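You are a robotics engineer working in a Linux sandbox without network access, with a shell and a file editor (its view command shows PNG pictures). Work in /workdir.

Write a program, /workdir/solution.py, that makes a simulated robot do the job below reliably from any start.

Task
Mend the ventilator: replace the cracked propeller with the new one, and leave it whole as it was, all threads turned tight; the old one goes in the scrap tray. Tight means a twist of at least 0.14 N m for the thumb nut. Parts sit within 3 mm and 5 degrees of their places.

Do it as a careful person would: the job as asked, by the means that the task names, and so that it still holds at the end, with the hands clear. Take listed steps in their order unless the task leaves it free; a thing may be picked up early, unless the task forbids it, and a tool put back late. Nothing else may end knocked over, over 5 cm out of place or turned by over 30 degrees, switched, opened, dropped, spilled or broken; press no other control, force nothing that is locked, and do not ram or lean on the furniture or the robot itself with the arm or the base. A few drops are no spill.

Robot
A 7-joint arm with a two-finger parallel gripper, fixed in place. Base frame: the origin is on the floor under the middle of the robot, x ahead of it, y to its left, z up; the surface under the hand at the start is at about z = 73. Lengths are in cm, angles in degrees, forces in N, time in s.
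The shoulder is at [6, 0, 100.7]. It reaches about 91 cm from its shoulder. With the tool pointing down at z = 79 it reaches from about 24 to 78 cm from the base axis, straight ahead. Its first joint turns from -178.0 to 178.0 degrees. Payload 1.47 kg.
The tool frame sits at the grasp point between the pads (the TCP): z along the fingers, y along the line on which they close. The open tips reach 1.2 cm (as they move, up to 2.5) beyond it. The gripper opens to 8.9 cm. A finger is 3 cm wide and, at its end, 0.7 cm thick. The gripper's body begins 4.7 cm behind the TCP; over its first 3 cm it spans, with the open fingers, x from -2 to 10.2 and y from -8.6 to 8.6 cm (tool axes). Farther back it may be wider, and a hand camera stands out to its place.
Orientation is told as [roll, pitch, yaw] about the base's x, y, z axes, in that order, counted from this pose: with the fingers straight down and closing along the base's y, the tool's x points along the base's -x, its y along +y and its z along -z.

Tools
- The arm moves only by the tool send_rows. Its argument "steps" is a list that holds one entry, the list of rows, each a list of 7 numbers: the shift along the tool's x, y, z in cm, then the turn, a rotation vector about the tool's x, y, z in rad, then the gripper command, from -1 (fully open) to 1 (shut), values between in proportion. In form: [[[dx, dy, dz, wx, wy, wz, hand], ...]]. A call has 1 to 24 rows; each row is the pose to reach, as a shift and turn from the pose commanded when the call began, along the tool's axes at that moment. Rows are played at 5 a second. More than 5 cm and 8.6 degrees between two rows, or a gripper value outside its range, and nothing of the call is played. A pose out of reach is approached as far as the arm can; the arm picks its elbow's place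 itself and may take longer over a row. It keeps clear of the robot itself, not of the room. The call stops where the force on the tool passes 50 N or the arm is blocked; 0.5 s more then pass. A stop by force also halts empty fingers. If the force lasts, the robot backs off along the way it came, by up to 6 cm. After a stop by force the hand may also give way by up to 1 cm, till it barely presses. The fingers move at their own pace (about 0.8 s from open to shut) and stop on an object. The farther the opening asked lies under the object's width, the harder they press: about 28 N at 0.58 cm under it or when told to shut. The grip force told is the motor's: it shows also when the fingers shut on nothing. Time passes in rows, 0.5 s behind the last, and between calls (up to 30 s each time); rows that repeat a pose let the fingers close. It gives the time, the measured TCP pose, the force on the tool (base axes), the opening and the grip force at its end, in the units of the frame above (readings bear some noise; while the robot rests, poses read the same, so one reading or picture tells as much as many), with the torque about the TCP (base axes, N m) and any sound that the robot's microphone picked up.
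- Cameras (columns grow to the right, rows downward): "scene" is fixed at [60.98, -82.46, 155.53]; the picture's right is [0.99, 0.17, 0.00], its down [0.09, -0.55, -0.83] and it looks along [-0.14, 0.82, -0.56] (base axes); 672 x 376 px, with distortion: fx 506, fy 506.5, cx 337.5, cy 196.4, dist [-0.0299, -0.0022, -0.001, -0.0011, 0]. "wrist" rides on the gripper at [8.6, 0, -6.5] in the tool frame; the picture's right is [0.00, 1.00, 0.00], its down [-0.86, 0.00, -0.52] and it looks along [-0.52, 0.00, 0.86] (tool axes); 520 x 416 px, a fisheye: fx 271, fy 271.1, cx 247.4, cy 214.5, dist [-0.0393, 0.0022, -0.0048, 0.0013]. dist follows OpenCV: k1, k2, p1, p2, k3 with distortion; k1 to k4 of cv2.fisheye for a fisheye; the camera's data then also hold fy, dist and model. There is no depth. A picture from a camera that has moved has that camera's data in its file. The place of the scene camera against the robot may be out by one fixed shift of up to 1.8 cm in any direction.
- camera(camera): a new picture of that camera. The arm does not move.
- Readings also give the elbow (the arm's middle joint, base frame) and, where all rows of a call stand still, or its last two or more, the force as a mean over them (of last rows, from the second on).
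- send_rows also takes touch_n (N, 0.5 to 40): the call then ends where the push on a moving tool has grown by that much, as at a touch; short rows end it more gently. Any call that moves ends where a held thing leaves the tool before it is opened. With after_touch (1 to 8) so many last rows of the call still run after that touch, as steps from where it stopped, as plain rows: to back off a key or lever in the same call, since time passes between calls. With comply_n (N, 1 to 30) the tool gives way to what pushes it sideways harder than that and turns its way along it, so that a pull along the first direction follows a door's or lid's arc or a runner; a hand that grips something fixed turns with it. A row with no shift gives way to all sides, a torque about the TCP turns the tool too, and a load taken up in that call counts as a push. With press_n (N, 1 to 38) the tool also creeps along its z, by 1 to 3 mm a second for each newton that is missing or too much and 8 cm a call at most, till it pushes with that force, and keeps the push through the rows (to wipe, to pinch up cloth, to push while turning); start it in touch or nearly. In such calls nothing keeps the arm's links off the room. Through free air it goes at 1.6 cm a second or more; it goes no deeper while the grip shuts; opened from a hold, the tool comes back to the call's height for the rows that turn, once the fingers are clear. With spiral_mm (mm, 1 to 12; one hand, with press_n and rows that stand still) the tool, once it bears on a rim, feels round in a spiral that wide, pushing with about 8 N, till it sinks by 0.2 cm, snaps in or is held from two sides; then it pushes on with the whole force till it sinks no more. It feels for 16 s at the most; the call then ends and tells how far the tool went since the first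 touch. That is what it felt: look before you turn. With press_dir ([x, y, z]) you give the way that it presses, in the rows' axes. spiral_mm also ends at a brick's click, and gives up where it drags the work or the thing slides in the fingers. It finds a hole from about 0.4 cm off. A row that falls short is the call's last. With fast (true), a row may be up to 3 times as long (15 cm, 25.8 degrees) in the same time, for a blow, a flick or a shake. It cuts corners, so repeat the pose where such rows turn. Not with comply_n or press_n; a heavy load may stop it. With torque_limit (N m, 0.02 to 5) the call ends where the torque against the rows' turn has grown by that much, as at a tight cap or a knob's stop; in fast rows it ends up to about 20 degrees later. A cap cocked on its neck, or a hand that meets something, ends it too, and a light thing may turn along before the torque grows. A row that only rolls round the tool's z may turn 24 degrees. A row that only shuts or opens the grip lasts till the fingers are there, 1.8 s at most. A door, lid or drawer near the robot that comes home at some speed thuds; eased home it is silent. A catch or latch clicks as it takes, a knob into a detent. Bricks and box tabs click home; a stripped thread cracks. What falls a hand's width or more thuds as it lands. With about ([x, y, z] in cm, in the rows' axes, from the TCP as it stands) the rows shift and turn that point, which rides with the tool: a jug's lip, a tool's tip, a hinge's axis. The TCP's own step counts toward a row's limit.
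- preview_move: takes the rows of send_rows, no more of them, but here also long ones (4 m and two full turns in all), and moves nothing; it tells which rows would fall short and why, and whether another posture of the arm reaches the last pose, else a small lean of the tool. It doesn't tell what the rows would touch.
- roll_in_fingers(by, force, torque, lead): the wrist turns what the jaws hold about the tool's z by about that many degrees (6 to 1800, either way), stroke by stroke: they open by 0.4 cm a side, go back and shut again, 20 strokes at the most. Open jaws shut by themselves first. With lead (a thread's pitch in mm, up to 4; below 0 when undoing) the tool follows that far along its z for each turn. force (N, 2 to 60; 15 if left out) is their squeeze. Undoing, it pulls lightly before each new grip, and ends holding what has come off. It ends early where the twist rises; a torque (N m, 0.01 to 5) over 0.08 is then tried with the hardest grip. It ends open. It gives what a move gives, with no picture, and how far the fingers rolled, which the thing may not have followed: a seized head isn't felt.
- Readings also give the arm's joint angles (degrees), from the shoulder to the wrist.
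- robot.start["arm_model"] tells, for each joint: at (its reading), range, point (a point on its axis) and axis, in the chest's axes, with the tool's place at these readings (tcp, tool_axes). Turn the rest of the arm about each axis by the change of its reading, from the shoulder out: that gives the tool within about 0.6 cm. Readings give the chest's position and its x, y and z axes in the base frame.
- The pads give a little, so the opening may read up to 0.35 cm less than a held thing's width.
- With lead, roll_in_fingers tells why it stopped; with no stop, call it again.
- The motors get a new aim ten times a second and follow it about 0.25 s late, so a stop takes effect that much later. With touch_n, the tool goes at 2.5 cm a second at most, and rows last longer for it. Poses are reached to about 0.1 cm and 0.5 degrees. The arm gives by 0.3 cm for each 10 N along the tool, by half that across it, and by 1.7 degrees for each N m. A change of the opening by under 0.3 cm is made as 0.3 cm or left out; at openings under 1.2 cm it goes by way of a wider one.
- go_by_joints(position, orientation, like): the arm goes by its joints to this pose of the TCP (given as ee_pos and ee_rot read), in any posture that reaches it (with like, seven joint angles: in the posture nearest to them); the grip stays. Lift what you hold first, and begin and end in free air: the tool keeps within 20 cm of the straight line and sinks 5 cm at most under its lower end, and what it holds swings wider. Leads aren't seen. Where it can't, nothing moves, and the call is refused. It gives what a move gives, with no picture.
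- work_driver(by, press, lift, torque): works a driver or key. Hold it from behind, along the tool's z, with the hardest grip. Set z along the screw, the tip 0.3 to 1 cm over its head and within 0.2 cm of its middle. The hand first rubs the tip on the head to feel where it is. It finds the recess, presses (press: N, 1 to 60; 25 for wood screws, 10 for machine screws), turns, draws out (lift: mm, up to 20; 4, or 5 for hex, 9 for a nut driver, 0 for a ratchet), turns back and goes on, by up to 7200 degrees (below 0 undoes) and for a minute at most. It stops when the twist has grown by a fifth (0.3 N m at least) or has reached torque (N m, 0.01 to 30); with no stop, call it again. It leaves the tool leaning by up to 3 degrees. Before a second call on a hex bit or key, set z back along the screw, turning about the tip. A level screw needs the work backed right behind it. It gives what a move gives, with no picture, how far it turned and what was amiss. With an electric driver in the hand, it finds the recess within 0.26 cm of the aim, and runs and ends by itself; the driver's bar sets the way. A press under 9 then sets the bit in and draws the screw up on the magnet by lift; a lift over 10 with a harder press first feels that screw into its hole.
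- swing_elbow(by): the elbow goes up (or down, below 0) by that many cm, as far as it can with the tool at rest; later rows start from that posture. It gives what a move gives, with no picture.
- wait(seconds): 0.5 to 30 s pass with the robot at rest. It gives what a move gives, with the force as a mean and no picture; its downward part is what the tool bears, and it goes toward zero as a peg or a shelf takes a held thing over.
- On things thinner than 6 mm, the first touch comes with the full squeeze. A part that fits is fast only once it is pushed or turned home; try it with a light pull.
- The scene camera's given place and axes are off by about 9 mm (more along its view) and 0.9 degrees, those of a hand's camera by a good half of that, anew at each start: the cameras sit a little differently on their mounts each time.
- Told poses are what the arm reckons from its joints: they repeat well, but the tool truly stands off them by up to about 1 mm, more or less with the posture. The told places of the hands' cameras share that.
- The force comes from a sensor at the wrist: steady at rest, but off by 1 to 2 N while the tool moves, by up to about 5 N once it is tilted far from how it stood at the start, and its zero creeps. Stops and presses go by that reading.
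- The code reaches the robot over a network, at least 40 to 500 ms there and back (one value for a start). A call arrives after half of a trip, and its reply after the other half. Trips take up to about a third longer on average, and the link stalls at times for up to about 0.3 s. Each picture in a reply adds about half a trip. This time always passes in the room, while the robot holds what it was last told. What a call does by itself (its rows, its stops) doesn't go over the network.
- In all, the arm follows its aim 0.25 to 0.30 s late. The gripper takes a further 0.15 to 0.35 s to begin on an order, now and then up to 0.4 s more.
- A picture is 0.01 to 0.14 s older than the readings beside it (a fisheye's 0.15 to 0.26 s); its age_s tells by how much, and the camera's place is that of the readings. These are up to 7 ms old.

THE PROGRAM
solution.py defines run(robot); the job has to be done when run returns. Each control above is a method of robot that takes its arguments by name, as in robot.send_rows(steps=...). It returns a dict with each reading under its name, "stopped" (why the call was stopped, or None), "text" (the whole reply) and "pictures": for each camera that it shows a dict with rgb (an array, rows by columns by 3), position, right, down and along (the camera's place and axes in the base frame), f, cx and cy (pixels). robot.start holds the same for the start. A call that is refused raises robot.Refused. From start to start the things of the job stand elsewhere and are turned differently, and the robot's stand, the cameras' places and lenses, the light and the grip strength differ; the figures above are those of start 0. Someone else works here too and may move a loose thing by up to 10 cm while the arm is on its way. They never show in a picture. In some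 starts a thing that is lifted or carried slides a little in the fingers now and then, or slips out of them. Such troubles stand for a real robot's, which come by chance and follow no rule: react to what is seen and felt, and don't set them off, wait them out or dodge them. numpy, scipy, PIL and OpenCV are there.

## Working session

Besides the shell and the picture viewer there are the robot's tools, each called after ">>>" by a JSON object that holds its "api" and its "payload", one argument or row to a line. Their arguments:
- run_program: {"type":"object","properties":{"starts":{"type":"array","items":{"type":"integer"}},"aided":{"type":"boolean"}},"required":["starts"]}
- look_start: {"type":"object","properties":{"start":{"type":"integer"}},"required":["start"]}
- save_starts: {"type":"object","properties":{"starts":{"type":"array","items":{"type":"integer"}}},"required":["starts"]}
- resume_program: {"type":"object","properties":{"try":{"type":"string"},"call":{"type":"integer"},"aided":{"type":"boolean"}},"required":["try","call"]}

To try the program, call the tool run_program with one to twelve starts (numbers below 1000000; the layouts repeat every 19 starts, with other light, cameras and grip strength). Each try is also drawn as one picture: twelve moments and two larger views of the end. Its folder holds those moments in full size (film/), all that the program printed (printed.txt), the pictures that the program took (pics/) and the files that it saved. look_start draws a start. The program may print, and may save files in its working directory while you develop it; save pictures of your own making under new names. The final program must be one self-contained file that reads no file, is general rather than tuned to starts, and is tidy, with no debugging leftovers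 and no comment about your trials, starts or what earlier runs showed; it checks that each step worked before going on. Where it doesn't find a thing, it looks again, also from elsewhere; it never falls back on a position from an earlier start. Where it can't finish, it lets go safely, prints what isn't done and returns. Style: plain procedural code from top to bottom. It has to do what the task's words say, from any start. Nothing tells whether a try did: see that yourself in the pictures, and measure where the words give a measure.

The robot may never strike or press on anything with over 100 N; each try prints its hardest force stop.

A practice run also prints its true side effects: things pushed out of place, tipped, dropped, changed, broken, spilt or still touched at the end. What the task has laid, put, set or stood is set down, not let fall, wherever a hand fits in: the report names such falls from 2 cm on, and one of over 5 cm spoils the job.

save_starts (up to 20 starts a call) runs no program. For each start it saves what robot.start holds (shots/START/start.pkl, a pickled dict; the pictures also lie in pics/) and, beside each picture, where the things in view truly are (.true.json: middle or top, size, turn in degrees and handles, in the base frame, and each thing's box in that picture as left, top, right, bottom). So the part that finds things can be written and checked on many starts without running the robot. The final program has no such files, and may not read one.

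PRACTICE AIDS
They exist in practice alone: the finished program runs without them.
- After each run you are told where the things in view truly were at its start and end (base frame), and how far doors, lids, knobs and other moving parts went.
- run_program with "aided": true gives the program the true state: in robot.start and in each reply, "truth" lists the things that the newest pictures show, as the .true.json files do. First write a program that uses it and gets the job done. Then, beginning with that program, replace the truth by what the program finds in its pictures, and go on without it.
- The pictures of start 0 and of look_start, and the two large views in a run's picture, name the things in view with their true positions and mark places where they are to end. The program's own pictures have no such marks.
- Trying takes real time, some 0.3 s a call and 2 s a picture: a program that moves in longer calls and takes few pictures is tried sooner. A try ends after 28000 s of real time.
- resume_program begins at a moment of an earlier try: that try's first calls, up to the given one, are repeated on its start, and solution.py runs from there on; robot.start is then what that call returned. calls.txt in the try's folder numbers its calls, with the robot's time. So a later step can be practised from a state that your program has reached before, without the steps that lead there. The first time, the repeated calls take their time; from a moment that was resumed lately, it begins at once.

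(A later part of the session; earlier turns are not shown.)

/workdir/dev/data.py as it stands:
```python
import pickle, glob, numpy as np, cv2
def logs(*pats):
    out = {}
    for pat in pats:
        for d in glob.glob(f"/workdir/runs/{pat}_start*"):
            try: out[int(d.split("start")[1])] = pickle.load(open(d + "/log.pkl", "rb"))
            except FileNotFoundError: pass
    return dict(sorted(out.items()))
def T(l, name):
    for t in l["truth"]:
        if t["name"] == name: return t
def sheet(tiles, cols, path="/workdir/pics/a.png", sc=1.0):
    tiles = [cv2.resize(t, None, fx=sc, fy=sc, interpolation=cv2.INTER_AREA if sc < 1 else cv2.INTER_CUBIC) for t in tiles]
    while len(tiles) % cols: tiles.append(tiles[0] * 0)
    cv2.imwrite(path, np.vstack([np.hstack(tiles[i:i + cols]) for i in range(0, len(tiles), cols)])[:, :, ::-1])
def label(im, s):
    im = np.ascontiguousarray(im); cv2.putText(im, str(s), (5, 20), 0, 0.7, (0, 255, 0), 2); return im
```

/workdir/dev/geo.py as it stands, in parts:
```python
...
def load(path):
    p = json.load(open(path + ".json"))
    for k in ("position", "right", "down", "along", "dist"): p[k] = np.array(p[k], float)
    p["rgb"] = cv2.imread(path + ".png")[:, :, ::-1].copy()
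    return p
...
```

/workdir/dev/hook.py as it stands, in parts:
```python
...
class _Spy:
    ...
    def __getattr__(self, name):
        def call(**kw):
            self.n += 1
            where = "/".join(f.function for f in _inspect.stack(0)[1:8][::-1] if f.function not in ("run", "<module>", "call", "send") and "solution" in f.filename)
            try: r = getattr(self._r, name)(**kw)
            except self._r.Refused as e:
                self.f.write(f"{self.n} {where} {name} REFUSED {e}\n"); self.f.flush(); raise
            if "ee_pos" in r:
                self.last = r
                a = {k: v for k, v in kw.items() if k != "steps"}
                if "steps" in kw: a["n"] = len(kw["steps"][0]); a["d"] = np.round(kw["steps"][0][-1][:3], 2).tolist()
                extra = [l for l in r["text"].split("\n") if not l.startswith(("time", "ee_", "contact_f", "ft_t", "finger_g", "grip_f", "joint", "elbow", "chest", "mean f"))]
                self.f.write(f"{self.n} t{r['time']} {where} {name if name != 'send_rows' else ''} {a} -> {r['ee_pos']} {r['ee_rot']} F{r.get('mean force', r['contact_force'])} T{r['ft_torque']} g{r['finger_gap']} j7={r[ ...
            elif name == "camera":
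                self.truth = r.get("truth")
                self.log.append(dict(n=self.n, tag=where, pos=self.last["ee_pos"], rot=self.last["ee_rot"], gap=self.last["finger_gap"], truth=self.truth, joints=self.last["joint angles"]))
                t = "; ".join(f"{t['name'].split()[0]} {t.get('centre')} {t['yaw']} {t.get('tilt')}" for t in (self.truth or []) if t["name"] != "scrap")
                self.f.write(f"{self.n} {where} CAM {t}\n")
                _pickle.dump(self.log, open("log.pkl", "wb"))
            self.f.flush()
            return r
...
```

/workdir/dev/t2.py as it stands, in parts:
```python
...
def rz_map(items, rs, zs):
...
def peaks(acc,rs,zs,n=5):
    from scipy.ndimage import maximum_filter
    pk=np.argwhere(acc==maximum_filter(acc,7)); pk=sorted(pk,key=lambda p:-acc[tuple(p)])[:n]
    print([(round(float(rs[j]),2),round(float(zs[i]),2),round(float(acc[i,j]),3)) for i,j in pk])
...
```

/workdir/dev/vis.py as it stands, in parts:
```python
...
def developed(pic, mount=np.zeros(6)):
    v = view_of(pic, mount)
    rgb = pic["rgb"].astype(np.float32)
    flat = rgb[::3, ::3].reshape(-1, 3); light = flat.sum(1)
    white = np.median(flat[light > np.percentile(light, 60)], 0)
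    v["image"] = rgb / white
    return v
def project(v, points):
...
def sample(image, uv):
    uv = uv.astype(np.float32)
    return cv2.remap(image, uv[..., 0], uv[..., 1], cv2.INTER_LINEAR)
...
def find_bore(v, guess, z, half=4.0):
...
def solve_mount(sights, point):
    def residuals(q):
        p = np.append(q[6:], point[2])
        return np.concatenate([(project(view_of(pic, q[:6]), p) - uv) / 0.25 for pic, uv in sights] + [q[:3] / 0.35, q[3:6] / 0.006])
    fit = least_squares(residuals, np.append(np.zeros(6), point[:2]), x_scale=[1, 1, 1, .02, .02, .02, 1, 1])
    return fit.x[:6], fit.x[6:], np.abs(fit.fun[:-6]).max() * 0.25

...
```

```bash
cd /workdir; cat >> dev/data.py <<'E'
import json
from scipy.spatial.transform import Rotation as _Rot
class Entry(dict):
    def __missing__(self, k):
        if k == "pic":
            base = f"{self['dir']}/pics/{self['n']:03d}_wrist"
            p = json.load(open(base + ".json"))
            for q in ("position", "right", "down", "along", "dist"): p[q] = np.array(p[q], float)
            p["rgb"] = cv2.imread(base + ".png")[:, :, ::-1].copy()
            return p
        raise KeyError(k)
def runs(*pats):
    out = {}
    for pat in pats:
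        for d in sorted(glob.glob(f"/workdir/runs/{pat}_start*"), key=lambda d: int(d.split("start")[1])):
            try: L = [Entry(l, dir=d) for l in pickle.load(open(d + "/log.pkl", "rb"))]
            except FileNotFoundError: continue
            for l in L:
                l["p"] = np.array(l["pos"], float); l["R"] = _Rot.from_euler("xyz", l["rot"], degrees=True).as_matrix() @ np.diag([-1.0, 1, -1])
            out[d.split("/")[-1]] = L
    return out
E
python3 - <<'E'
import sys; sys.path.insert(0,'/workdir/dev')
from data import *
np.set_printoptions(precision=1, suppress=True, linewidth=200)
H={"wire guard":(4.32,4.4),"thumb nut":(2.96,2.1),"cracked propeller":(4.15,3.2),"new propeller":(4.15,3.2)}
for k,L in runs('014').items():
    print(k); prev=None; line=''
    for l in L:
        cur=None
        for name,(w,h) in H.items():
            t=T(l,name)
            if t and abs(l['gap']-w)<0.33:
                d=l['R'].T@(np.array(t['centre'])+[0,0,h/2]-l['p'])
                if np.linalg.norm(d-[0,0,0.9])<2.0 and (cur is None or abs(d[2]-.9)<abs(cur[1][2]-.9)): cur=(name,d,t['tilt'])
        if cur:
            if prev is None or prev[0]!=cur[0]: print(line); line=f"   {cur[0]}: {l['n']}:{cur[1]}/{cur[2]}"; prev=cur
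            elif np.abs(prev[1]-cur[1]).max()>0.15 or abs(prev[2]-cur[2])>1: line+=f" -> {l['n']}:{l['tag']} z{l['p'][2]:.0f} {cur[1]}/{cur[2]} g{l['gap']}"; prev=cur
        else: prev=None
    print(line)
E
grep -h "heard" runs/014_start*/trace.txt | cut -c1-200 | sed 's/ -> .* F/ F/'; for s in 1 3 5 7 10 12 16 17; do grep -B1 "heard: pop" runs/014_start$s/trace.txt | head -1 | grep -o "F\[[^]]*\]"; done
```

```text
014_start1

   wire guard: 25:[0.  0.  0.8]/0 -> 31:take/look z91 [0.  0.2 0.6]/0 g4.31 -> 33:take/look z93 [0.1 0.  0.9]/0 g4.31
   thumb nut: 65:[0. 0. 1.]/0 -> 69:look z94 [0.  0.  0.6]/0 g2.93 -> 71:set_down/carry/look z94 [ 0.1 -0.   0.4]/0 g2.93
   cracked propeller: 92:[ 0.  -0.   1.1]/0
   new propeller: 123:[-0.3 -0.   1.1]/0
   new propeller: 150:[ 0.  -0.   1.2]/0 -> 165:look z86 [0.3 0.1 1.2]/0 g3.87
   thumb nut: 181:[-0.   0.   0.8]/0
   wire guard: 224:[-0.  -0.   0.8]/0
014_start3

   wire guard: 27:[ 0.  -0.   0.8]/0
   thumb nut: 72:[0.  0.1 0.8]/0
   cracked propeller: 99:[-0.  -0.   1.1]/0
   new propeller: 142:[-0.1 -0.   1.2]/0 -> 159:look z86 [ 0.2 -0.   1.1]/1 g3.89
   thumb nut: 175:[0.  0.  0.8]/0
   wire guard: 225:[0.  0.  0.8]/0
014_start5

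   wire guard: 27:[-0.1 -0.   0.8]/0
   thumb nut: 67:[-0.   0.   0.8]/0
   cracked propeller: 94:[-0.   0.   1.1]/0
   new propeller: 123:[-0.   0.   1.1]/0
   thumb nut: 155:[0.1 0.1 0.9]/0
   wire guard: 210:[ 0.  -0.   0.8]/0
014_start7

   wire guard: 25:[0.  0.  0.8]/0
   thumb nut: 69:[0.  0.  0.8]/0
014_start10

   wire guard: 26:[-0.   0.   0.9]/0
   thumb nut: 67:[-0.1  0.   0.7]/0
   cracked propeller: 95:[-0.  -0.   1.2]/0
   new propeller: 124:[ 0.  -0.   1.2]/0
   thumb nut: 161:[ 0.  -0.   0.8]/0
   wire guard: 217:[-0.   0.   0.8]/0
014_start12

   wire guard: 26:[-0.  -0.   0.8]/0 -> 31:take/look z92 [-0.  -0.3  1.4]/0 g4.33 -> 34:take/look z93 [ 0.  -0.   0.8]/0 g4.33
   thumb nut: 69:[-0.   0.   0.9]/0
   cracked propeller: 97:[-0.   0.   1.1]/0
   new propeller: 127:[-0.1  0.   1.1]/0
   thumb nut: 160:[-0.1 -0.1  0.8]/0
   wire guard: 219:[-0.  -0.   0.8]/0
014_start16

   wire guard: 27:[ 0.1 -0.   0.8]/0 -> 32:take/look z91 [ 0.1 -0.1  1. ]/0 g4.36 -> 35:take/look z93 [ 0.  -0.1  0.8]/0 g4.36
   thumb nut: 68:[-0.  -0.   0.9]/0
   cracked propeller: 95:[-0.1  0.   1.2]/0
   new propeller: 125:[0.  0.  1.1]/0
   thumb nut: 161:[0.1 0.  0.8]/0
   wire guard: 205:[ 0.  -0.   0.8]/0
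014_start17

   wire guard: 28:[-0.1  0.   0.8]/0
   thumb nut: 69:[-0.  -0.   0.9]/0
   cracked propeller: 98:[0.2 0.  1.1]/0
   new propeller: 132:[-0.3  0.   1.2]/0
   new propeller: 159:[-0.6 -0.1  1.3]/3 -> 178:look z86 [-0.6 -0.   1.3]/1 g3.88
   thumb nut: 194:[0.  0.1 0.8]/0
   wire guard: 238:[0.  0.  0.9]/0
30 t38.1 take  {'n': 1, 'd': [0.0, 0.0, -0.15]} F[-0.4, -0.2, -1.5] T[0.03, -0.05, 0.0] g4.31 j7=-91.5 heard: pop
242 t622.5 still  {'press_n': 25, 'comply_n': 3, 'n': 8, 'd': [0.0, 0.0, 0.0]} F[-3.49, -1.88, 22.73] T[-0.13, 0.28, 0.0] g4.31 j7=-86.6 heard: snap
30 t36.4 take  {'n': 1, 'd': [0.0, 0.0, -0.15]} F[-0.3, -0.8, -0.9] T[0.12, -0.04, -0.02] g4.32 j7=-91.2 heard: pop
233 t622.0 still  {'press_n': 31, 'comply_n': 3, 'n': 8, 'd': [0.0, 0.0, 0.0]} F[-2.97, -1.98, 29.22] T[-0.24, 0.31, -0.22] g4.32 j7=-86.9 heard: snap
30 t37.0 take  {'n': 1, 'd': [0.0, 0.0, -0.15]} F[0.1, 0.3, 1.1] T[-0.03, 0.01, 0.01] g4.33 j7=-91.9 heard: pop
240 t638.6 still  {'press_n': 31, 'comply_n': 3, 'n': 8, 'd': [0.0, 0.0, 0.0]} F[-2.32, -1.96, 28.77] T[-0.32, 0.37, 0.02] g4.33 j7=-84.7 heard: snap
31 t33.5 take  {'n': 1, 'd': [0.0, 0.0, -0.15]} F[0.0, -0.5, 0.2] T[0.09, -0.01, -0.01] g4.36 j7=-92.1 heard: pop
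227 t580.1 still  {'press_n': 31, 'comply_n': 3, 'n': 8, 'd': [0.0, 0.0, 0.0]} F[-2.26, -2.28, 28.79] T[-0.29, 0.2, -0.03] g4.36 j7=-83.6 heard: snap
34 t45.0 take  {'n': 1, 'd': [0.0, 0.0, -0.15]} F[0.1, -0.4, -1.0] T[0.06, 0.02, 0.0] g4.32 j7=-91.0 heard: pop
254 t672.8 still  {'press_n': 25, 'comply_n': 3, 'n': 8, 'd': [0.0, 0.0, 0.0]} F[-1.76, -2.59, 22.08] T[-0.16, 0.23, 0.04] g4.32 j7=-81.7 heard: snap
32 t38.4 take  {'n': 1, 'd': [0.0, 0.0, -0.15]} F[0.1, 0.0, -0.8] T[0.01, 0.02, 0.0] g4.37 j7=-94.3 heard: pop
244 t648.0 still  {'press_n': 31, 'comply_n': 3, 'n': 8, 'd': [0.0, 0.0, 0.0]} F[-2.36, -2.21, 28.79] T[-0.23, 0.28, -0.02] g4.37 j7=-81.7 heard: snap
31 t50.3 take  {'n': 1, 'd': [0.0, 0.0, -0.15]} F[0.2, -0.3, -1.6] T[0.03, 0.05, 0.0] g4.33 j7=-94.0 heard: pop
226 t687.5 still  {'press_n': 31, 'comply_n': 3, 'n': 8, 'd': [0.0, 0.0, 0.0]} F[-2.21, -2.48, 28.54] T[-0.23, 0.2, -0.01] g4.33 j7=-80.3 heard: snap
30 t39.7 take  {'n': 1, 'd': [0.0, 0.0, -0.15]} F[0.3, 0.0, -1.5] T[-0.02, 0.03, 0.0] g4.32 j7=-92.1 heard: pop
F[2.8, 1.5, -11.0]
F[2.4, 1.4, -7.0]
F[1.6, 0.8, -7.9]
F[2.3, 2.1, -9.6]
F[2.8, 0.9, -6.6]
F[2.2, 2.2, -7.1]
F[2.0, 2.4, -8.4]
F[1.1, 4.2, -7.0]
```

```bash
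cd /workdir; sed -n '62,78p' runs/014_start1/trace.txt | sed 's/ventilator \[[^;]*;//; s/; wire.*//' | cut -c1-230; sed -n '140,160p' runs/014_start17/trace.txt | grep CAM | sed 's/ventilator \[[^;]*;//; s/; thumb.*//' | cut -c1-200; python3 - <<'E'
import sys; sys.path.insert(0,'/workdir/dev')
from data import *
R=runs('014')
t=[label(l['pic']['rgb'][140:400,110:390].copy(),l['n']) for l in R['014_start1'] if l['n'] in (65,67,69,71,73,75,181,183)]
t+=[label(l['pic']['rgb'][140:400,110:390].copy(),l['n']) for l in R['014_start17'] if l['n'] in (144,146,153,157,159,161,165,178)]
sheet(t,4,sc=1.3)
E
```

```text
62 t199.2 move  {'n': 2, 'd': [0.03, 0.01, 0.0]} -> [50.18, 24.87, 88.59] [-0.1, 0.3, -91.2] F[-0.1, -0.3, 0.6] T[0.04, -0.03, 0.0] g4.44 j7=-56.5 
63 look CAM  new [76.8, 13.0, 74.6] -132.0 0; thumb [50.2, 24.9, 86.6] -46.0 0
64 t260.3  roll_in_fingers {'by': -720, 'force': 25, 'lead': -1.25} -> [50.18, 24.87, 89.35] [0.0, -0.4, -91.3] F[-0.1, -0.3, 0.0] T[0.04, -0.03, 0.0] g2.93 j7=-55.4 fingers rolled: -720.0 | strokes: 6 | stopped: it has come off i
65 look CAM  new [76.8, 13.0, 74.6] -132.0 0; thumb [50.2, 24.9, 87.3] -46.0 0
66 t262.3 move  {'n': 5, 'd': [-0.01, 0.0, -1.5]} -> [50.14, 24.88, 90.88] [0.0, 0.1, -91.3] F[0.2, -0.1, 0.2] T[0.01, 0.02, 0.0] g2.93 j7=-56.2 
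67 look CAM  new [76.8, 13.0, 74.6] -132.0 0; thumb [50.1, 24.9, 88.9] -46.0 0
68 t263.8 rise/move  {'n': 3, 'd': [0.01, 0.0, -3.12]} -> [50.18, 24.88, 94.0] [0.0, 0.1, -91.3] F[0.2, 0.0, 0.2] T[0.0, 0.02, 0.0] g2.93 j7=-56.9 
69 look CAM  new [76.8, 13.0, 74.6] -132.0 0; thumb [50.2, 24.9, 92.4] -46.0 0
70 t266.2 set_down/carry/move  {'n': 7, 'd': [-14.08, -8.86, -0.02]} -> [41.04, 10.95, 94.04] [-0.1, -0.1, -52.6] F[0.2, -0.4, 0.2] T[0.06, 0.02, 0.0] g2.93 j7=-112.9 
71 set_down/carry/look CAM  new [76.8, 13.0, 74.6] -132.0 0; thumb [41.0, 11.0, 92.6] -8.0 0
72 t268.5 set_down/move  {'n': 7, 'd': [0.09, 0.03, 16.04]} -> [40.94, 11.04, 77.97] [-0.1, -0.1, -52.7] F[-0.1, -0.4, 0.3] T[0.05, -0.02, 0.0] g2.93 j7=-108.5 
73 set_down/look CAM  new [76.8, 13.0, 74.6] -132.0 0; thumb [40.9, 11.0, 76.6] -8.0 0
74 t272.3 set_down/move  {'touch_n': 2, 'n': 14, 'd': [-0.06, 0.03, 2.57]} -> [40.99, 11.04, 75.51] [-0.1, -0.1, -52.2] F[-0.1, -0.2, 0.8] T[-0.01, 0.02, 0.0] g2.93 j7=-107.2 stopped in row 14: the force on the tool changed by as 
75 set_down/look CAM  new [76.8, 13.0, 74.6] -132.0 0; thumb [41.0, 11.0, 74.1] -7.0 0
76 t274.1 set_down/grip  {'n': 1, 'd': [0.0, 0.0, 0.0]} -> [41.01, 11.05, 75.51] [-0.1, -0.1, -52.2] F[0.13, 0.06, 0.37] T[-0.01, 0.03, 0.0] g4.84 j7=-107.2 
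77 set_down/look CAM  new [76.8, 13.0, 74.6] -132.0 0; thumb [41.0, 11.0, 74.0] -7.0 0
78 t276.0 set_down/move  {'n': 5, 'd': [-0.01, -0.01, -7.0]} -> [41.02, 11.07, 82.51] [0.0, -0.2, -52.2] F[0.1, 0.2, 0.0] T[-0.03, 0.0, 0.0] g4.84 j7=-111.3 
140 set_down/look CAM  new [66.2, 30.0, 76.4] 88.0 1
142 set_down/look CAM  new [66.2, 30.1, 76.3] 89.0 1
144 set_down/look CAM  new [66.8, 30.5, 75.1] 87.0 8
146 set_down/look CAM  new [67.1, 30.6, 75.0] 87.0 7
148 set_down/look CAM  new [67.3, 30.7, 74.9] 86.0 6
151 take/look CAM  new [67.3, 30.7, 74.9] 86.0 6
153 take/look CAM  new [67.3, 30.7, 74.9] 86.0 6
155 take/look CAM  new [67.3, 30.7, 74.9] 86.0 6
157 take/look CAM  new [67.8, 30.6, 74.8] 81.0 3
159 take/look CAM  new [67.7, 30.3, 74.8] 79.0 3Traceback (most recent call last):
  File "<stdin>", line 4, in <module>
  File "/workdir/dev/data.py", line 24, in __missing__
    p = json.load(open(base + ".json"))
                  ~~~~^^^^^^^^^^^^^^^^
FileNotFoundError: [Errno 2] No such file or directory: '/workdir/runs/014_start1/pics/065_wrist.json'
```

View /workdir/pics/a.png

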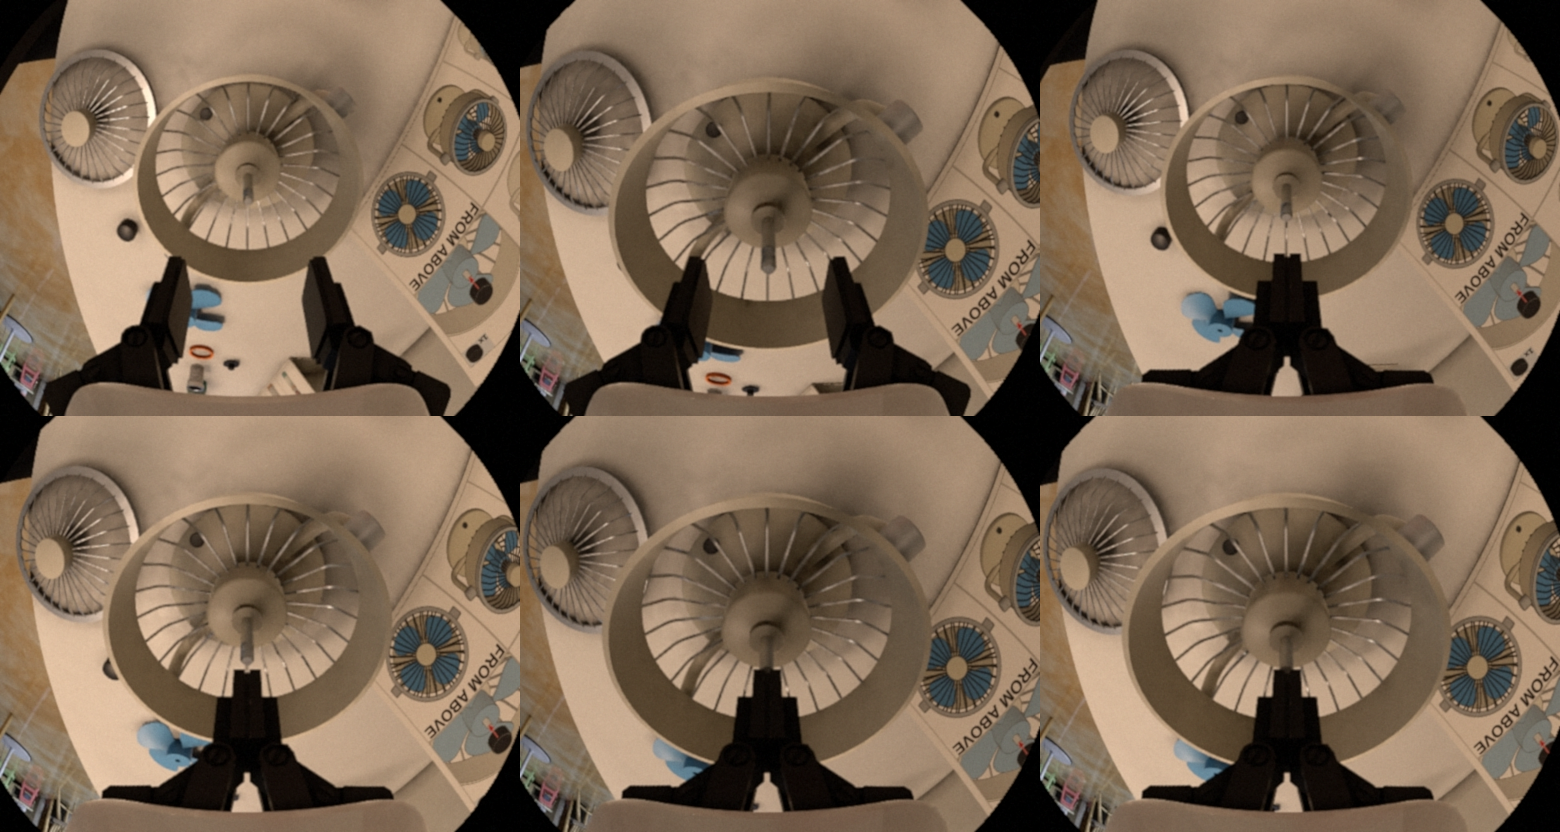

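```bash
cd /workdir; for s in 1 17; do ls runs/014_start$s/pics | grep png | tr '\n' ' '; echo; done; du -sh runs/014_start7
```

```text
000_scene.png 000_wrist.png 002_wrist.png 005_wrist.png 007_wrist.png 010_wrist.png 012_wrist.png 015_wrist.png 017_wrist.png 020_wrist.png 023_wrist.png 026_wrist.png 028_wrist.png 031_wrist.png 037_wrist.png 040_wrist.png 042_wrist.png 044_wrist.png 047_wrist.png 050_wrist.png 052_wrist.png 054_wrist.png 057_wrist.png 060_wrist.png 064_wrist.png 066_wrist.png 069_wrist.png 073_wrist.png 077_wrist.png 080_wrist.png 082_wrist.png 084_wrist.png 086_wrist.png 088_wrist.png 090_wrist.png 093_wrist.png 095_wrist.png 097_wrist.png 099_wrist.png 102_wrist.png 104_wrist.png 107_wrist.png 109_wrist.png 111_wrist.png 113_wrist.png 115_wrist.png 117_wrist.png 120_wrist.png 122_wrist.png 124_wrist.png 126_wrist.png 128_wrist.png 131_wrist.png 133_wrist.png 136_wrist.png 138_wrist.png 140_wrist.png 142_wrist.png 144_wrist.png 146_wrist.png 148_wrist.png 150_wrist.png 153_wrist.png 155_wrist.png 157_wrist.png 159_wrist.png 162_wrist.png 164_wrist.png 166_wrist.png 168_wrist.png 171_wrist.png 173_wrist.png 175_wrist.png 177_wrist.png 179_wrist.png 181_wrist.png 184_wrist.png 187_wrist.png 190_wrist.png 192_wrist.png 195_wrist.png 197_wrist.png 199_wrist.png 201_wrist.png 203_wrist.png 205_wrist.png 208_wrist.png 210_wrist.png 212_wrist.png 214_wrist.png 216_wrist.png 218_wrist.png 222_wrist.png 226_wrist.png 231_wrist.png 239_wrist.png 242_wrist.png 244_wrist.png 246_wrist.png 248_wrist.png 250_wrist.png 252_wrist.png 255_wrist.png 257_wrist.png 262_wrist.png 264_wrist.png 266_wrist.png 270_wrist.png 275_wrist.png 277_wrist.png 279_wrist.png 
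000_scene.png 000_wrist.png 002_wrist.png 005_wrist.png 007_wrist.png 010_wrist.png 012_wrist.png 015_wrist.png 017_wrist.png 020_wrist.png 023_wrist.png 026_wrist.png 029_wrist.png 032_wrist.png 034_wrist.png 042_wrist.png 045_wrist.png 047_wrist.png 049_wrist.png 052_wrist.png 054_wrist.png 057_wrist.png 059_wrist.png 061_wrist.png 065_wrist.png 069_wrist.png 071_wrist.png 074_wrist.png 078_wrist.png 082_wrist.png 085_wrist.png 087_wrist.png 089_wrist.png 091_wrist.png 093_wrist.png 095_wrist.png 098_wrist.png 100_wrist.png 102_wrist.png 104_wrist.png 107_wrist.png 109_wrist.png 112_wrist.png 114_wrist.png 116_wrist.png 118_wrist.png 120_wrist.png 122_wrist.png 124_wrist.png 127_wrist.png 129_wrist.png 131_wrist.png 133_wrist.png 135_wrist.png 138_wrist.png 140_wrist.png 142_wrist.png 148_wrist.png 150_wrist.png 152_wrist.png 154_wrist.png 156_wrist.png 158_wrist.png 160_wrist.png 163_wrist.png 165_wrist.png 167_wrist.png 169_wrist.png 172_wrist.png 174_wrist.png 176_wrist.png 178_wrist.png 181_wrist.png 183_wrist.png 185_wrist.png 187_wrist.png 192_wrist.png 196_wrist.png 199_wrist.png 201_wrist.png 204_wrist.png 207_wrist.png 210_wrist.png 212_wrist.png 214_wrist.png 216_wrist.png 218_wrist.png 220_wrist.png 222_wrist.png 224_wrist.png 228_wrist.png 230_wrist.png 232_wrist.png 234_wrist.png 238_wrist.png 242_wrist.png 246_wrist.png 255_wrist.png 258_wrist.png 260_wrist.png 262_wrist.png 264_wrist.png 266_wrist.png 268_wrist.png 270_wrist.png 273_wrist.png 276_wrist.png 278_wrist.png 280_wrist.png 284_wrist.png 289_wrist.png 291_wrist.png 293_wrist.png 
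22M	runs/014_start7
```

```bash
cd /workdir; python3 - <<'E'
import re
s=open('/workdir/dev/data.py').read()
s=s.replace('''base = f"{self['dir']}/pics/{self['n']:03d}_wrist"''','''base = self["file"]''')
s=s.replace('''            for l in L:
''','''            files = sorted(glob.glob(d + "/pics/*_wrist.png"), key=lambda f: int(f.split("/")[-1].split("_")[0]))[1:]
            for l, f in zip(L, files): l["file"] = f[:-4]
            for l in L:
''')
open('/workdir/dev/data.py','w').write(s)
s=open('/workdir/dev/hook.py').read()
s=s.replace("            self.n += 1\n","            self.n += 1\n            if self.n > 900: raise SystemExit('call budget')\n")
open('/workdir/dev/hook.py','w').write(s)
E
python3 - <<'E'
import sys; sys.path.insert(0,'/workdir/dev')
from data import *
R=runs('014')
t=[label(l['pic']['rgb'][140:400,110:390].copy(),l['n']) for l in R['014_start1'] if l['n'] in (65,67,69,71,73,75,181,183)]
t+=[label(l['pic']['rgb'][140:400,110:390].copy(),l['n']) for l in R['014_start17'] if l['n'] in (144,146,153,157,159,161,165,178)]
sheet(t,4,sc=1.3)
E
```

```text
(no output)
```

View /workdir/pics/a.png

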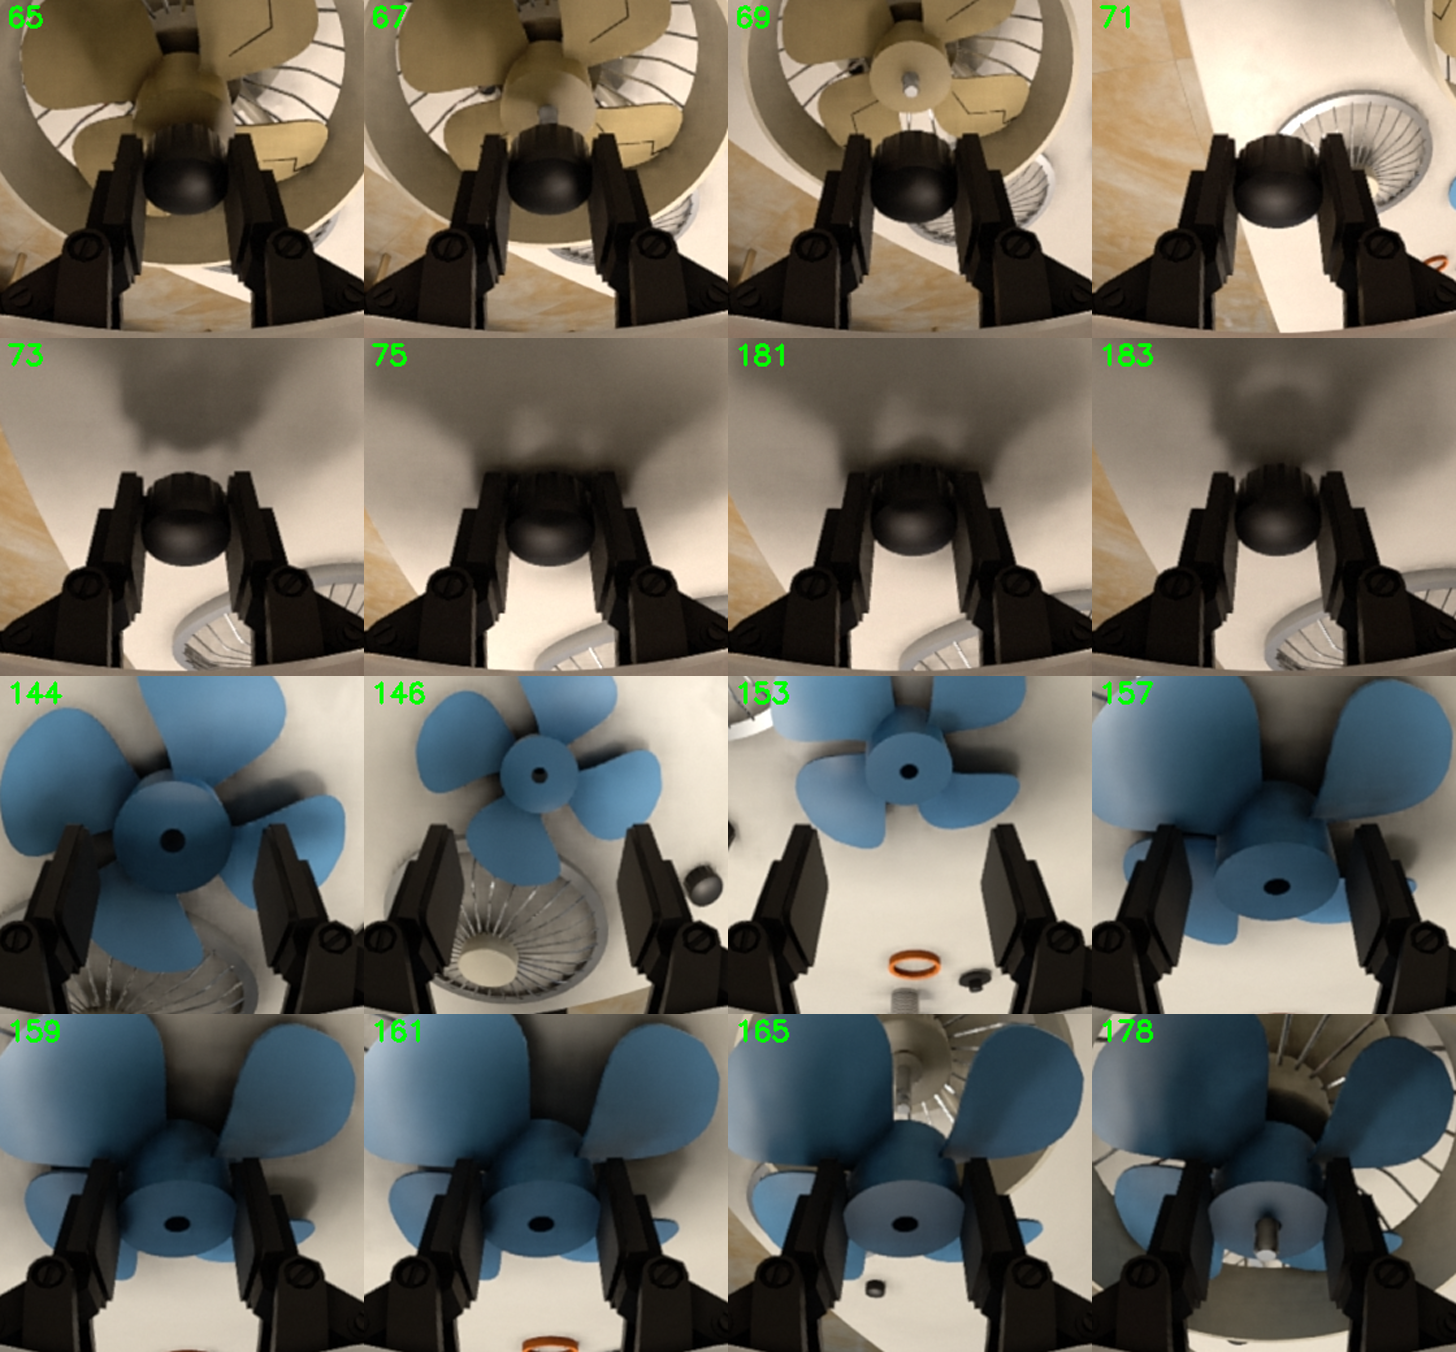

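```bash
cd /workdir; cat > dev/u1.py <<'E'
import sys; sys.path.insert(0,'/workdir/dev')
from data import *; from vis import *
np.set_printoptions(precision=2, suppress=True, linewidth=200)
def mounts(R):
    M={}
    for k,L in R.items():
        sights=[]
        for x in L[2:8]:
            v=developed(x['pic']); t=np.array(T(x,'new propeller')['centre'])
            b,q=find_bore(v,t[:2]+[1,-1],76.2)
            if b is not None: sights.append((x['pic'],project(v,b)))
        m,p,res=solve_mount(sights,np.append(t[:2],76.2)); M[k]=m
        print(k,m[:3],np.degrees(m[3:]),p-t[:2],round(res,2))
    return M
if __name__=='__main__':
    R=runs('014'); M=mounts(R); pickle.dump(M,open('/workdir/dev/m14.pkl','wb'))
    from t2 import rz_map, peaks
    def bare(l):
        v=T(l,'ventilator'); g=T(l,'wire guard')
        return v and np.linalg.norm(l['p'][:2]-v['centre'][:2])<2 and l['p'][2]>90 and (g is None or g['centre'][2]<80) and l['gap']>4.4
    items=[(developed(l['pic'],M[k]),T(l,'ventilator')['centre']) for k,L in R.items() for l in [l for l in L if bare(l)][::2]]
    print(len(items)); tiles=[]
    for rs,zs in ((np.arange(7.6,9.6,0.02),np.arange(84.8,87.6,0.04)),(np.arange(7.6,9.6,0.02),np.arange(78.4,81.2,0.04)),(np.arange(1.0,3.0,0.02),np.arange(84.6,87.4,0.04))):
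        acc=rz_map(items,rs,zs); peaks(acc,rs,zs)
        tiles.append(cv2.applyColorMap(cv2.normalize(acc[::-1],None,0,255,cv2.NORM_MINMAX).astype(np.uint8),cv2.COLORMAP_JET)[:70,:100,::-1])
    sheet(tiles,3,sc=4,path='/workdir/pics/b.png')
    t=[]
    for k,L in R.items():
        for l in L:
            n=T(l,'thumb nut')
            if n and n['centre'][2]<75 and np.linalg.norm(l['p'][:2]-n['centre'][:2])<1 and l['tag']=='take/look' and l['gap']>4:
                v=developed(l['pic'],M[k]); u=project(v,n['centre']).astype(int)
                t.append(label(cv2.resize(l['pic']['rgb'][u[1]-50:u[1]+50,u[0]-50:u[0]+50],None,fx=2,fy=2,interpolation=cv2.INTER_CUBIC),round(l['p'][2])))
    sheet(t,8)
E
python3 dev/u1.py
```

```text
014_start1 [-0.25  0.33 -0.33] [ 0.18 -0.2   0.19] [-0.02  0.04] 0.29
014_start3 [-0.06  0.51 -0.21] [-0.06 -0.41 -0.26] [0.09 0.11] 0.25
014_start5 [ 0.51 -0.08 -0.11] [-0.12 -0.17 -0.02] [-0.05  0.06] 0.09
014_start7 [-0.19  0.03  0.55] [ 0.61 -0.34 -0.25] [-0.07 -0.  ] 0.4
014_start10 [ 0.59 -0.09  0.59] [ 0.44 -0.29 -0.11] [-0.09  0.04] 0.39
014_start12 [-0.1  -0.06  0.49] [ 0.37 -0.14 -0.11] [0.08 0.11] 0.15
014_start16 [-0.17  0.03  0.42] [ 0.36  0.03 -0.02] [ 0.12 -0.  ] 0.71
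014_start17 [0.05 0.2  0.33] [-0.41 -0.1  -0.17] [-0.16  0.05] 0.66
30
[(8.34, 86.16, 0.294), (8.9, 85.6, 0.241), (7.62, 84.8, 0.168), (7.72, 84.8, 0.168), (7.66, 85.44, 0.164)]
[(8.44, 81.16, 0.298), (7.66, 78.4, 0.185), (7.78, 81.16, 0.185), (7.72, 80.04, 0.185), (8.96, 79.04, 0.18)]
[(1.4, 86.84, 0.31), (1.04, 87.36, 0.272), (1.18, 87.16, 0.269), (2.1, 85.0, 0.268), (1.56, 85.48, 0.259)]
```

View /workdir/pics/a.png

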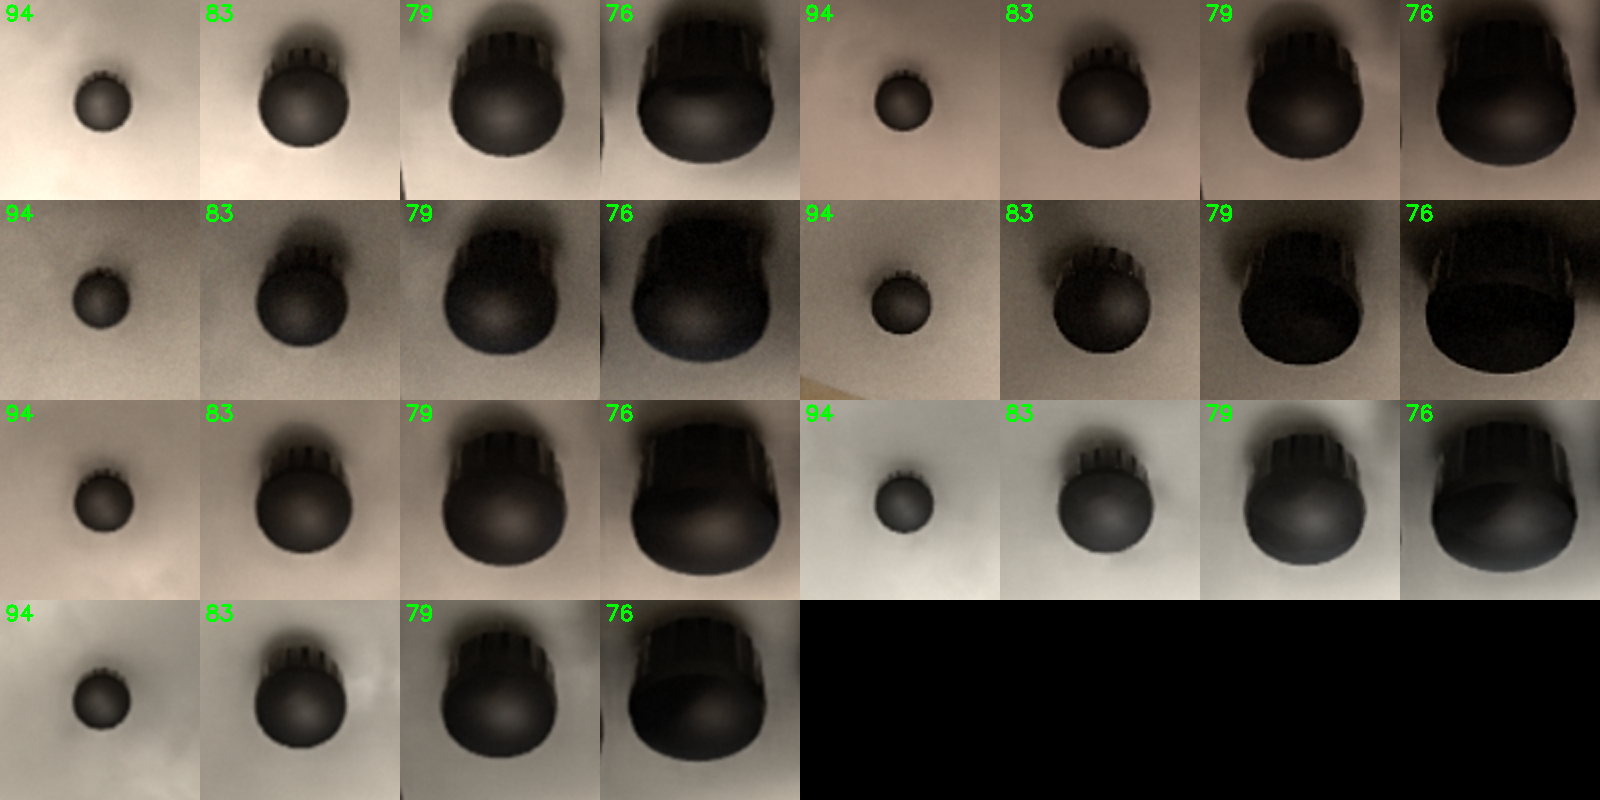

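```bash
cd /workdir; cat >> dev/vis.py <<'E'

from scipy.optimize import minimize
def slopes(v):
    if "slopes" not in v:
        im = cv2.GaussianBlur(np.sqrt(v["image"] + 0.01), (0, 0), 0.8)
        v["slopes"] = cv2.Sobel(im, -1, 1, 0) / 8, cv2.Sobel(im, -1, 0, 1) / 8
    return v["slopes"]
def outline(shape, top, axis, eye):
    near = (eye - top) - axis * ((eye - top) @ axis); near /= np.linalg.norm(near)
    side = np.cross(axis, near)
    arcs = []
    for radius, below, start, end in shape:
        a = np.radians(np.linspace(start, end, 60))[:, None]
        arcs.append(top - below * axis + radius * (np.cos(a) * near + np.sin(a) * side))
    return np.array(arcs)
def edge_strength(v, shape, top, axis):
    uv = project(v, outline(shape, top, axis, v["position"]))
    along = np.gradient(uv, axis=1); along /= np.linalg.norm(along, axis=2, keepdims=True) + 1e-9
    gx, gy = (sample(g, uv) for g in slopes(v))
    across = np.linalg.norm(gx * along[..., 1:] - gy * along[..., :1], axis=2)
    lengthwise = np.linalg.norm(gx * along[..., :1] + gy * along[..., 1:], axis=2)
    return (np.sqrt(across + 0.002) - np.sqrt(lengthwise + 0.002)).mean()
UP = np.array([0, 0, 1.0])
def fit_outline(v, shape, top, free=2, axis=UP):
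    def pose(q):
        q = np.append(q, np.zeros(5 - len(q)))
        return top + q[:3], Rot.from_rotvec([q[3] / 5, q[4] / 5, 0]).apply(axis)
    cost = lambda q: -edge_strength(v, shape, *pose(q))
    start = np.vstack([np.zeros(free), 0.08 * np.eye(free)])
    fit = minimize(cost, start[0], method="Nelder-Mead", options=dict(initial_simplex=start, xatol=0.005, fatol=1e-4))
    return (*pose(fit.x), -fit.fun)
E
cat > dev/u2.py <<'E'
import sys,time; sys.path.insert(0,'/workdir/dev')
from data import *; from vis import *
np.set_printoptions(precision=2, suppress=True, linewidth=200)
R=runs('014'); M=pickle.load(open('/workdir/dev/m14.pkl','rb'))
H={"wire guard":(4.32,89.72-87.5),"thumb nut":(2.96,1.05),"cracked propeller":(4.15,1.6),"new propeller":(4.15,1.6),"ventilator":(0,6.7)}
def top(l,name):
    t=T(l,name)
    if t is None: return None
    c=np.array(t['centre'])+[0,0,H[name][1]]
    for z in {"wire guard":(89.72,77.42),"thumb nut":(87.1,75.1),"cracked propeller":(85,),"new propeller":(76.2,85),"ventilator":(86.3,)}[name]:
        if abs(c[2]-z)<0.08: c[2]=z
    return c
def holding(l):
    for name in H:
        c=top(l,name)
        if c is not None and abs(l['gap']-H[name][0])<0.3 and np.linalg.norm(c-l['p']+[0,0,1])<0.9: return name
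def sel(f,name,every=1):
    out=[]
    for k,L in R.items():
        ls=[l for l in L if top(l,name) is not None and f(l,top(l,name))]
        for l in ls[::every]: out.append((developed(l['pic'],M[k]),top(l,name),k,l))
    return out
def near(l,c,d=1.5): return np.linalg.norm(l['p'][:2]-c[:2])<d
def guard_off(l): g=top(l,'wire guard'); return g is None or np.linalg.norm(g-top(l,'ventilator'))>4.5
def tune(items,arc,name):
    def cost(q): return -np.mean([edge_strength(v,[(q[0],q[1],*arc[2:])],c,UP) for v,c,_,_ in items])
    x=np.array(arc[:2],float); f=minimize(cost,x,method='Nelder-Mead',options=dict(initial_simplex=[x,x+[.08,0],x+[0,.1]],xatol=.005,fatol=1e-4))
    print(name,len(items),arc,'->',f.x,round(-f.fun,3))
if __name__=='__main__':
    it=sel(lambda l,c:near(l,c) and l['p'][2]>90 and guard_off(l) and not holding(l),'ventilator',3)
    for a in ((8.35,0.1,0,360),(8.8,0,0,360),(8.8,0.3,0,360),(8.4,5.2,0,360),(8.4,5.6,0,360),(8.4,6,0,360)): tune(it,a,'rim')
    it=sel(lambda l,c:near(l,c) and l['p'][2]-c[2]>3 and not holding(l),'wire guard',3)
    for a in ((8.2,3.36,0,360),(9.25,3.42,0,360),(2.12,0,0,360),(2.28,1.76,-70,70)): tune(it,a,'guard')
    it=sel(lambda l,c:near(l,c) and l['p'][2]-c[2]>3 and c[2]<76 and not holding(l),'thumb nut',1)
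    for a in ((1.5,0.4,70,290),(1.5,0.4,120,240),(1.5,2.1,-50,50)): tune(it,a,'nut')
    it=sel(lambda l,c:holding(l)=='thumb nut' and l['p'][2]>90,'thumb nut',2)
    for a in ((1.5,0.4,110,250),(1.5,2.1,-55,55)): tune(it,a,'nut held')
    it=sel(lambda l,c:near(l,c) and 12>l['p'][2]-c[2]>3 and c[2]<77 and not holding(l),'new propeller',2)
    for a in ((2.1,0,0,360),(0.39,0,0,360)): tune(it,a,'new')
    it=sel(lambda l,c:holding(l)=='new propeller' and l['p'][2]>90 and T(l,'new propeller')['tilt']==0,'new propeller',2)
    for a in ((2.1,0,0,360),(0.39,0,0,360),(2.1,3.2,-35,35)): tune(it,a,'new held')
E
python3 dev/u2.py
```

```text
rim 22 (8.35, 0.1, 0, 360) -> [8.38 0.25] 0.17
rim 22 (8.8, 0, 0, 360) -> [8.38 0.25] 0.17
rim 22 (8.8, 0.3, 0, 360) -> [8.39 0.26] 0.17
rim 22 (8.4, 5.2, 0, 360) -> [8.41 4.99] 0.144
rim 22 (8.4, 5.6, 0, 360) -> [8.41 4.98] 0.144
rim 22 (8.4, 6, 0, 360) -> [8.41 5.  ] 0.144
guard 24 (8.2, 3.36, 0, 360) -> [8.36 3.61] 0.184
guard 24 (9.25, 3.42, 0, 360) -> [9.27 3.42] 0.127
guard 24 (2.12, 0, 0, 360) -> [2.09 0.1 ] 0.103
guard 24 (2.28, 1.76, -70, 70) -> [2.04 2.26] 0.068
nut 35 (1.5, 0.4, 70, 290) -> [1.46 0.56] 0.31
nut 35 (1.5, 0.4, 120, 240) -> [1.37 0.34] 0.326
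nut 35 (1.5, 2.1, -50, 50) -> [1.27 2.78] 0.167
nut held 29 (1.5, 0.4, 110, 250) -> [1.35 0.29] 0.2
nut held 29 (1.5, 2.1, -55, 55) -> [1.31 2.26] 0.18
new 23 (2.1, 0, 0, 360) -> [2.12 0.08] 0.108
new 23 (0.39, 0, 0, 360) -> [0.42 0.06] 0.253
new held 14 (2.1, 0, 0, 360) -> [2.13 0.04] 0.116
new held 14 (0.39, 0, 0, 360) -> [0.43 0.04] 0.231
new held 14 (2.1, 3.2, -35, 35) -> [2.09 3.3 ] 0.16
```

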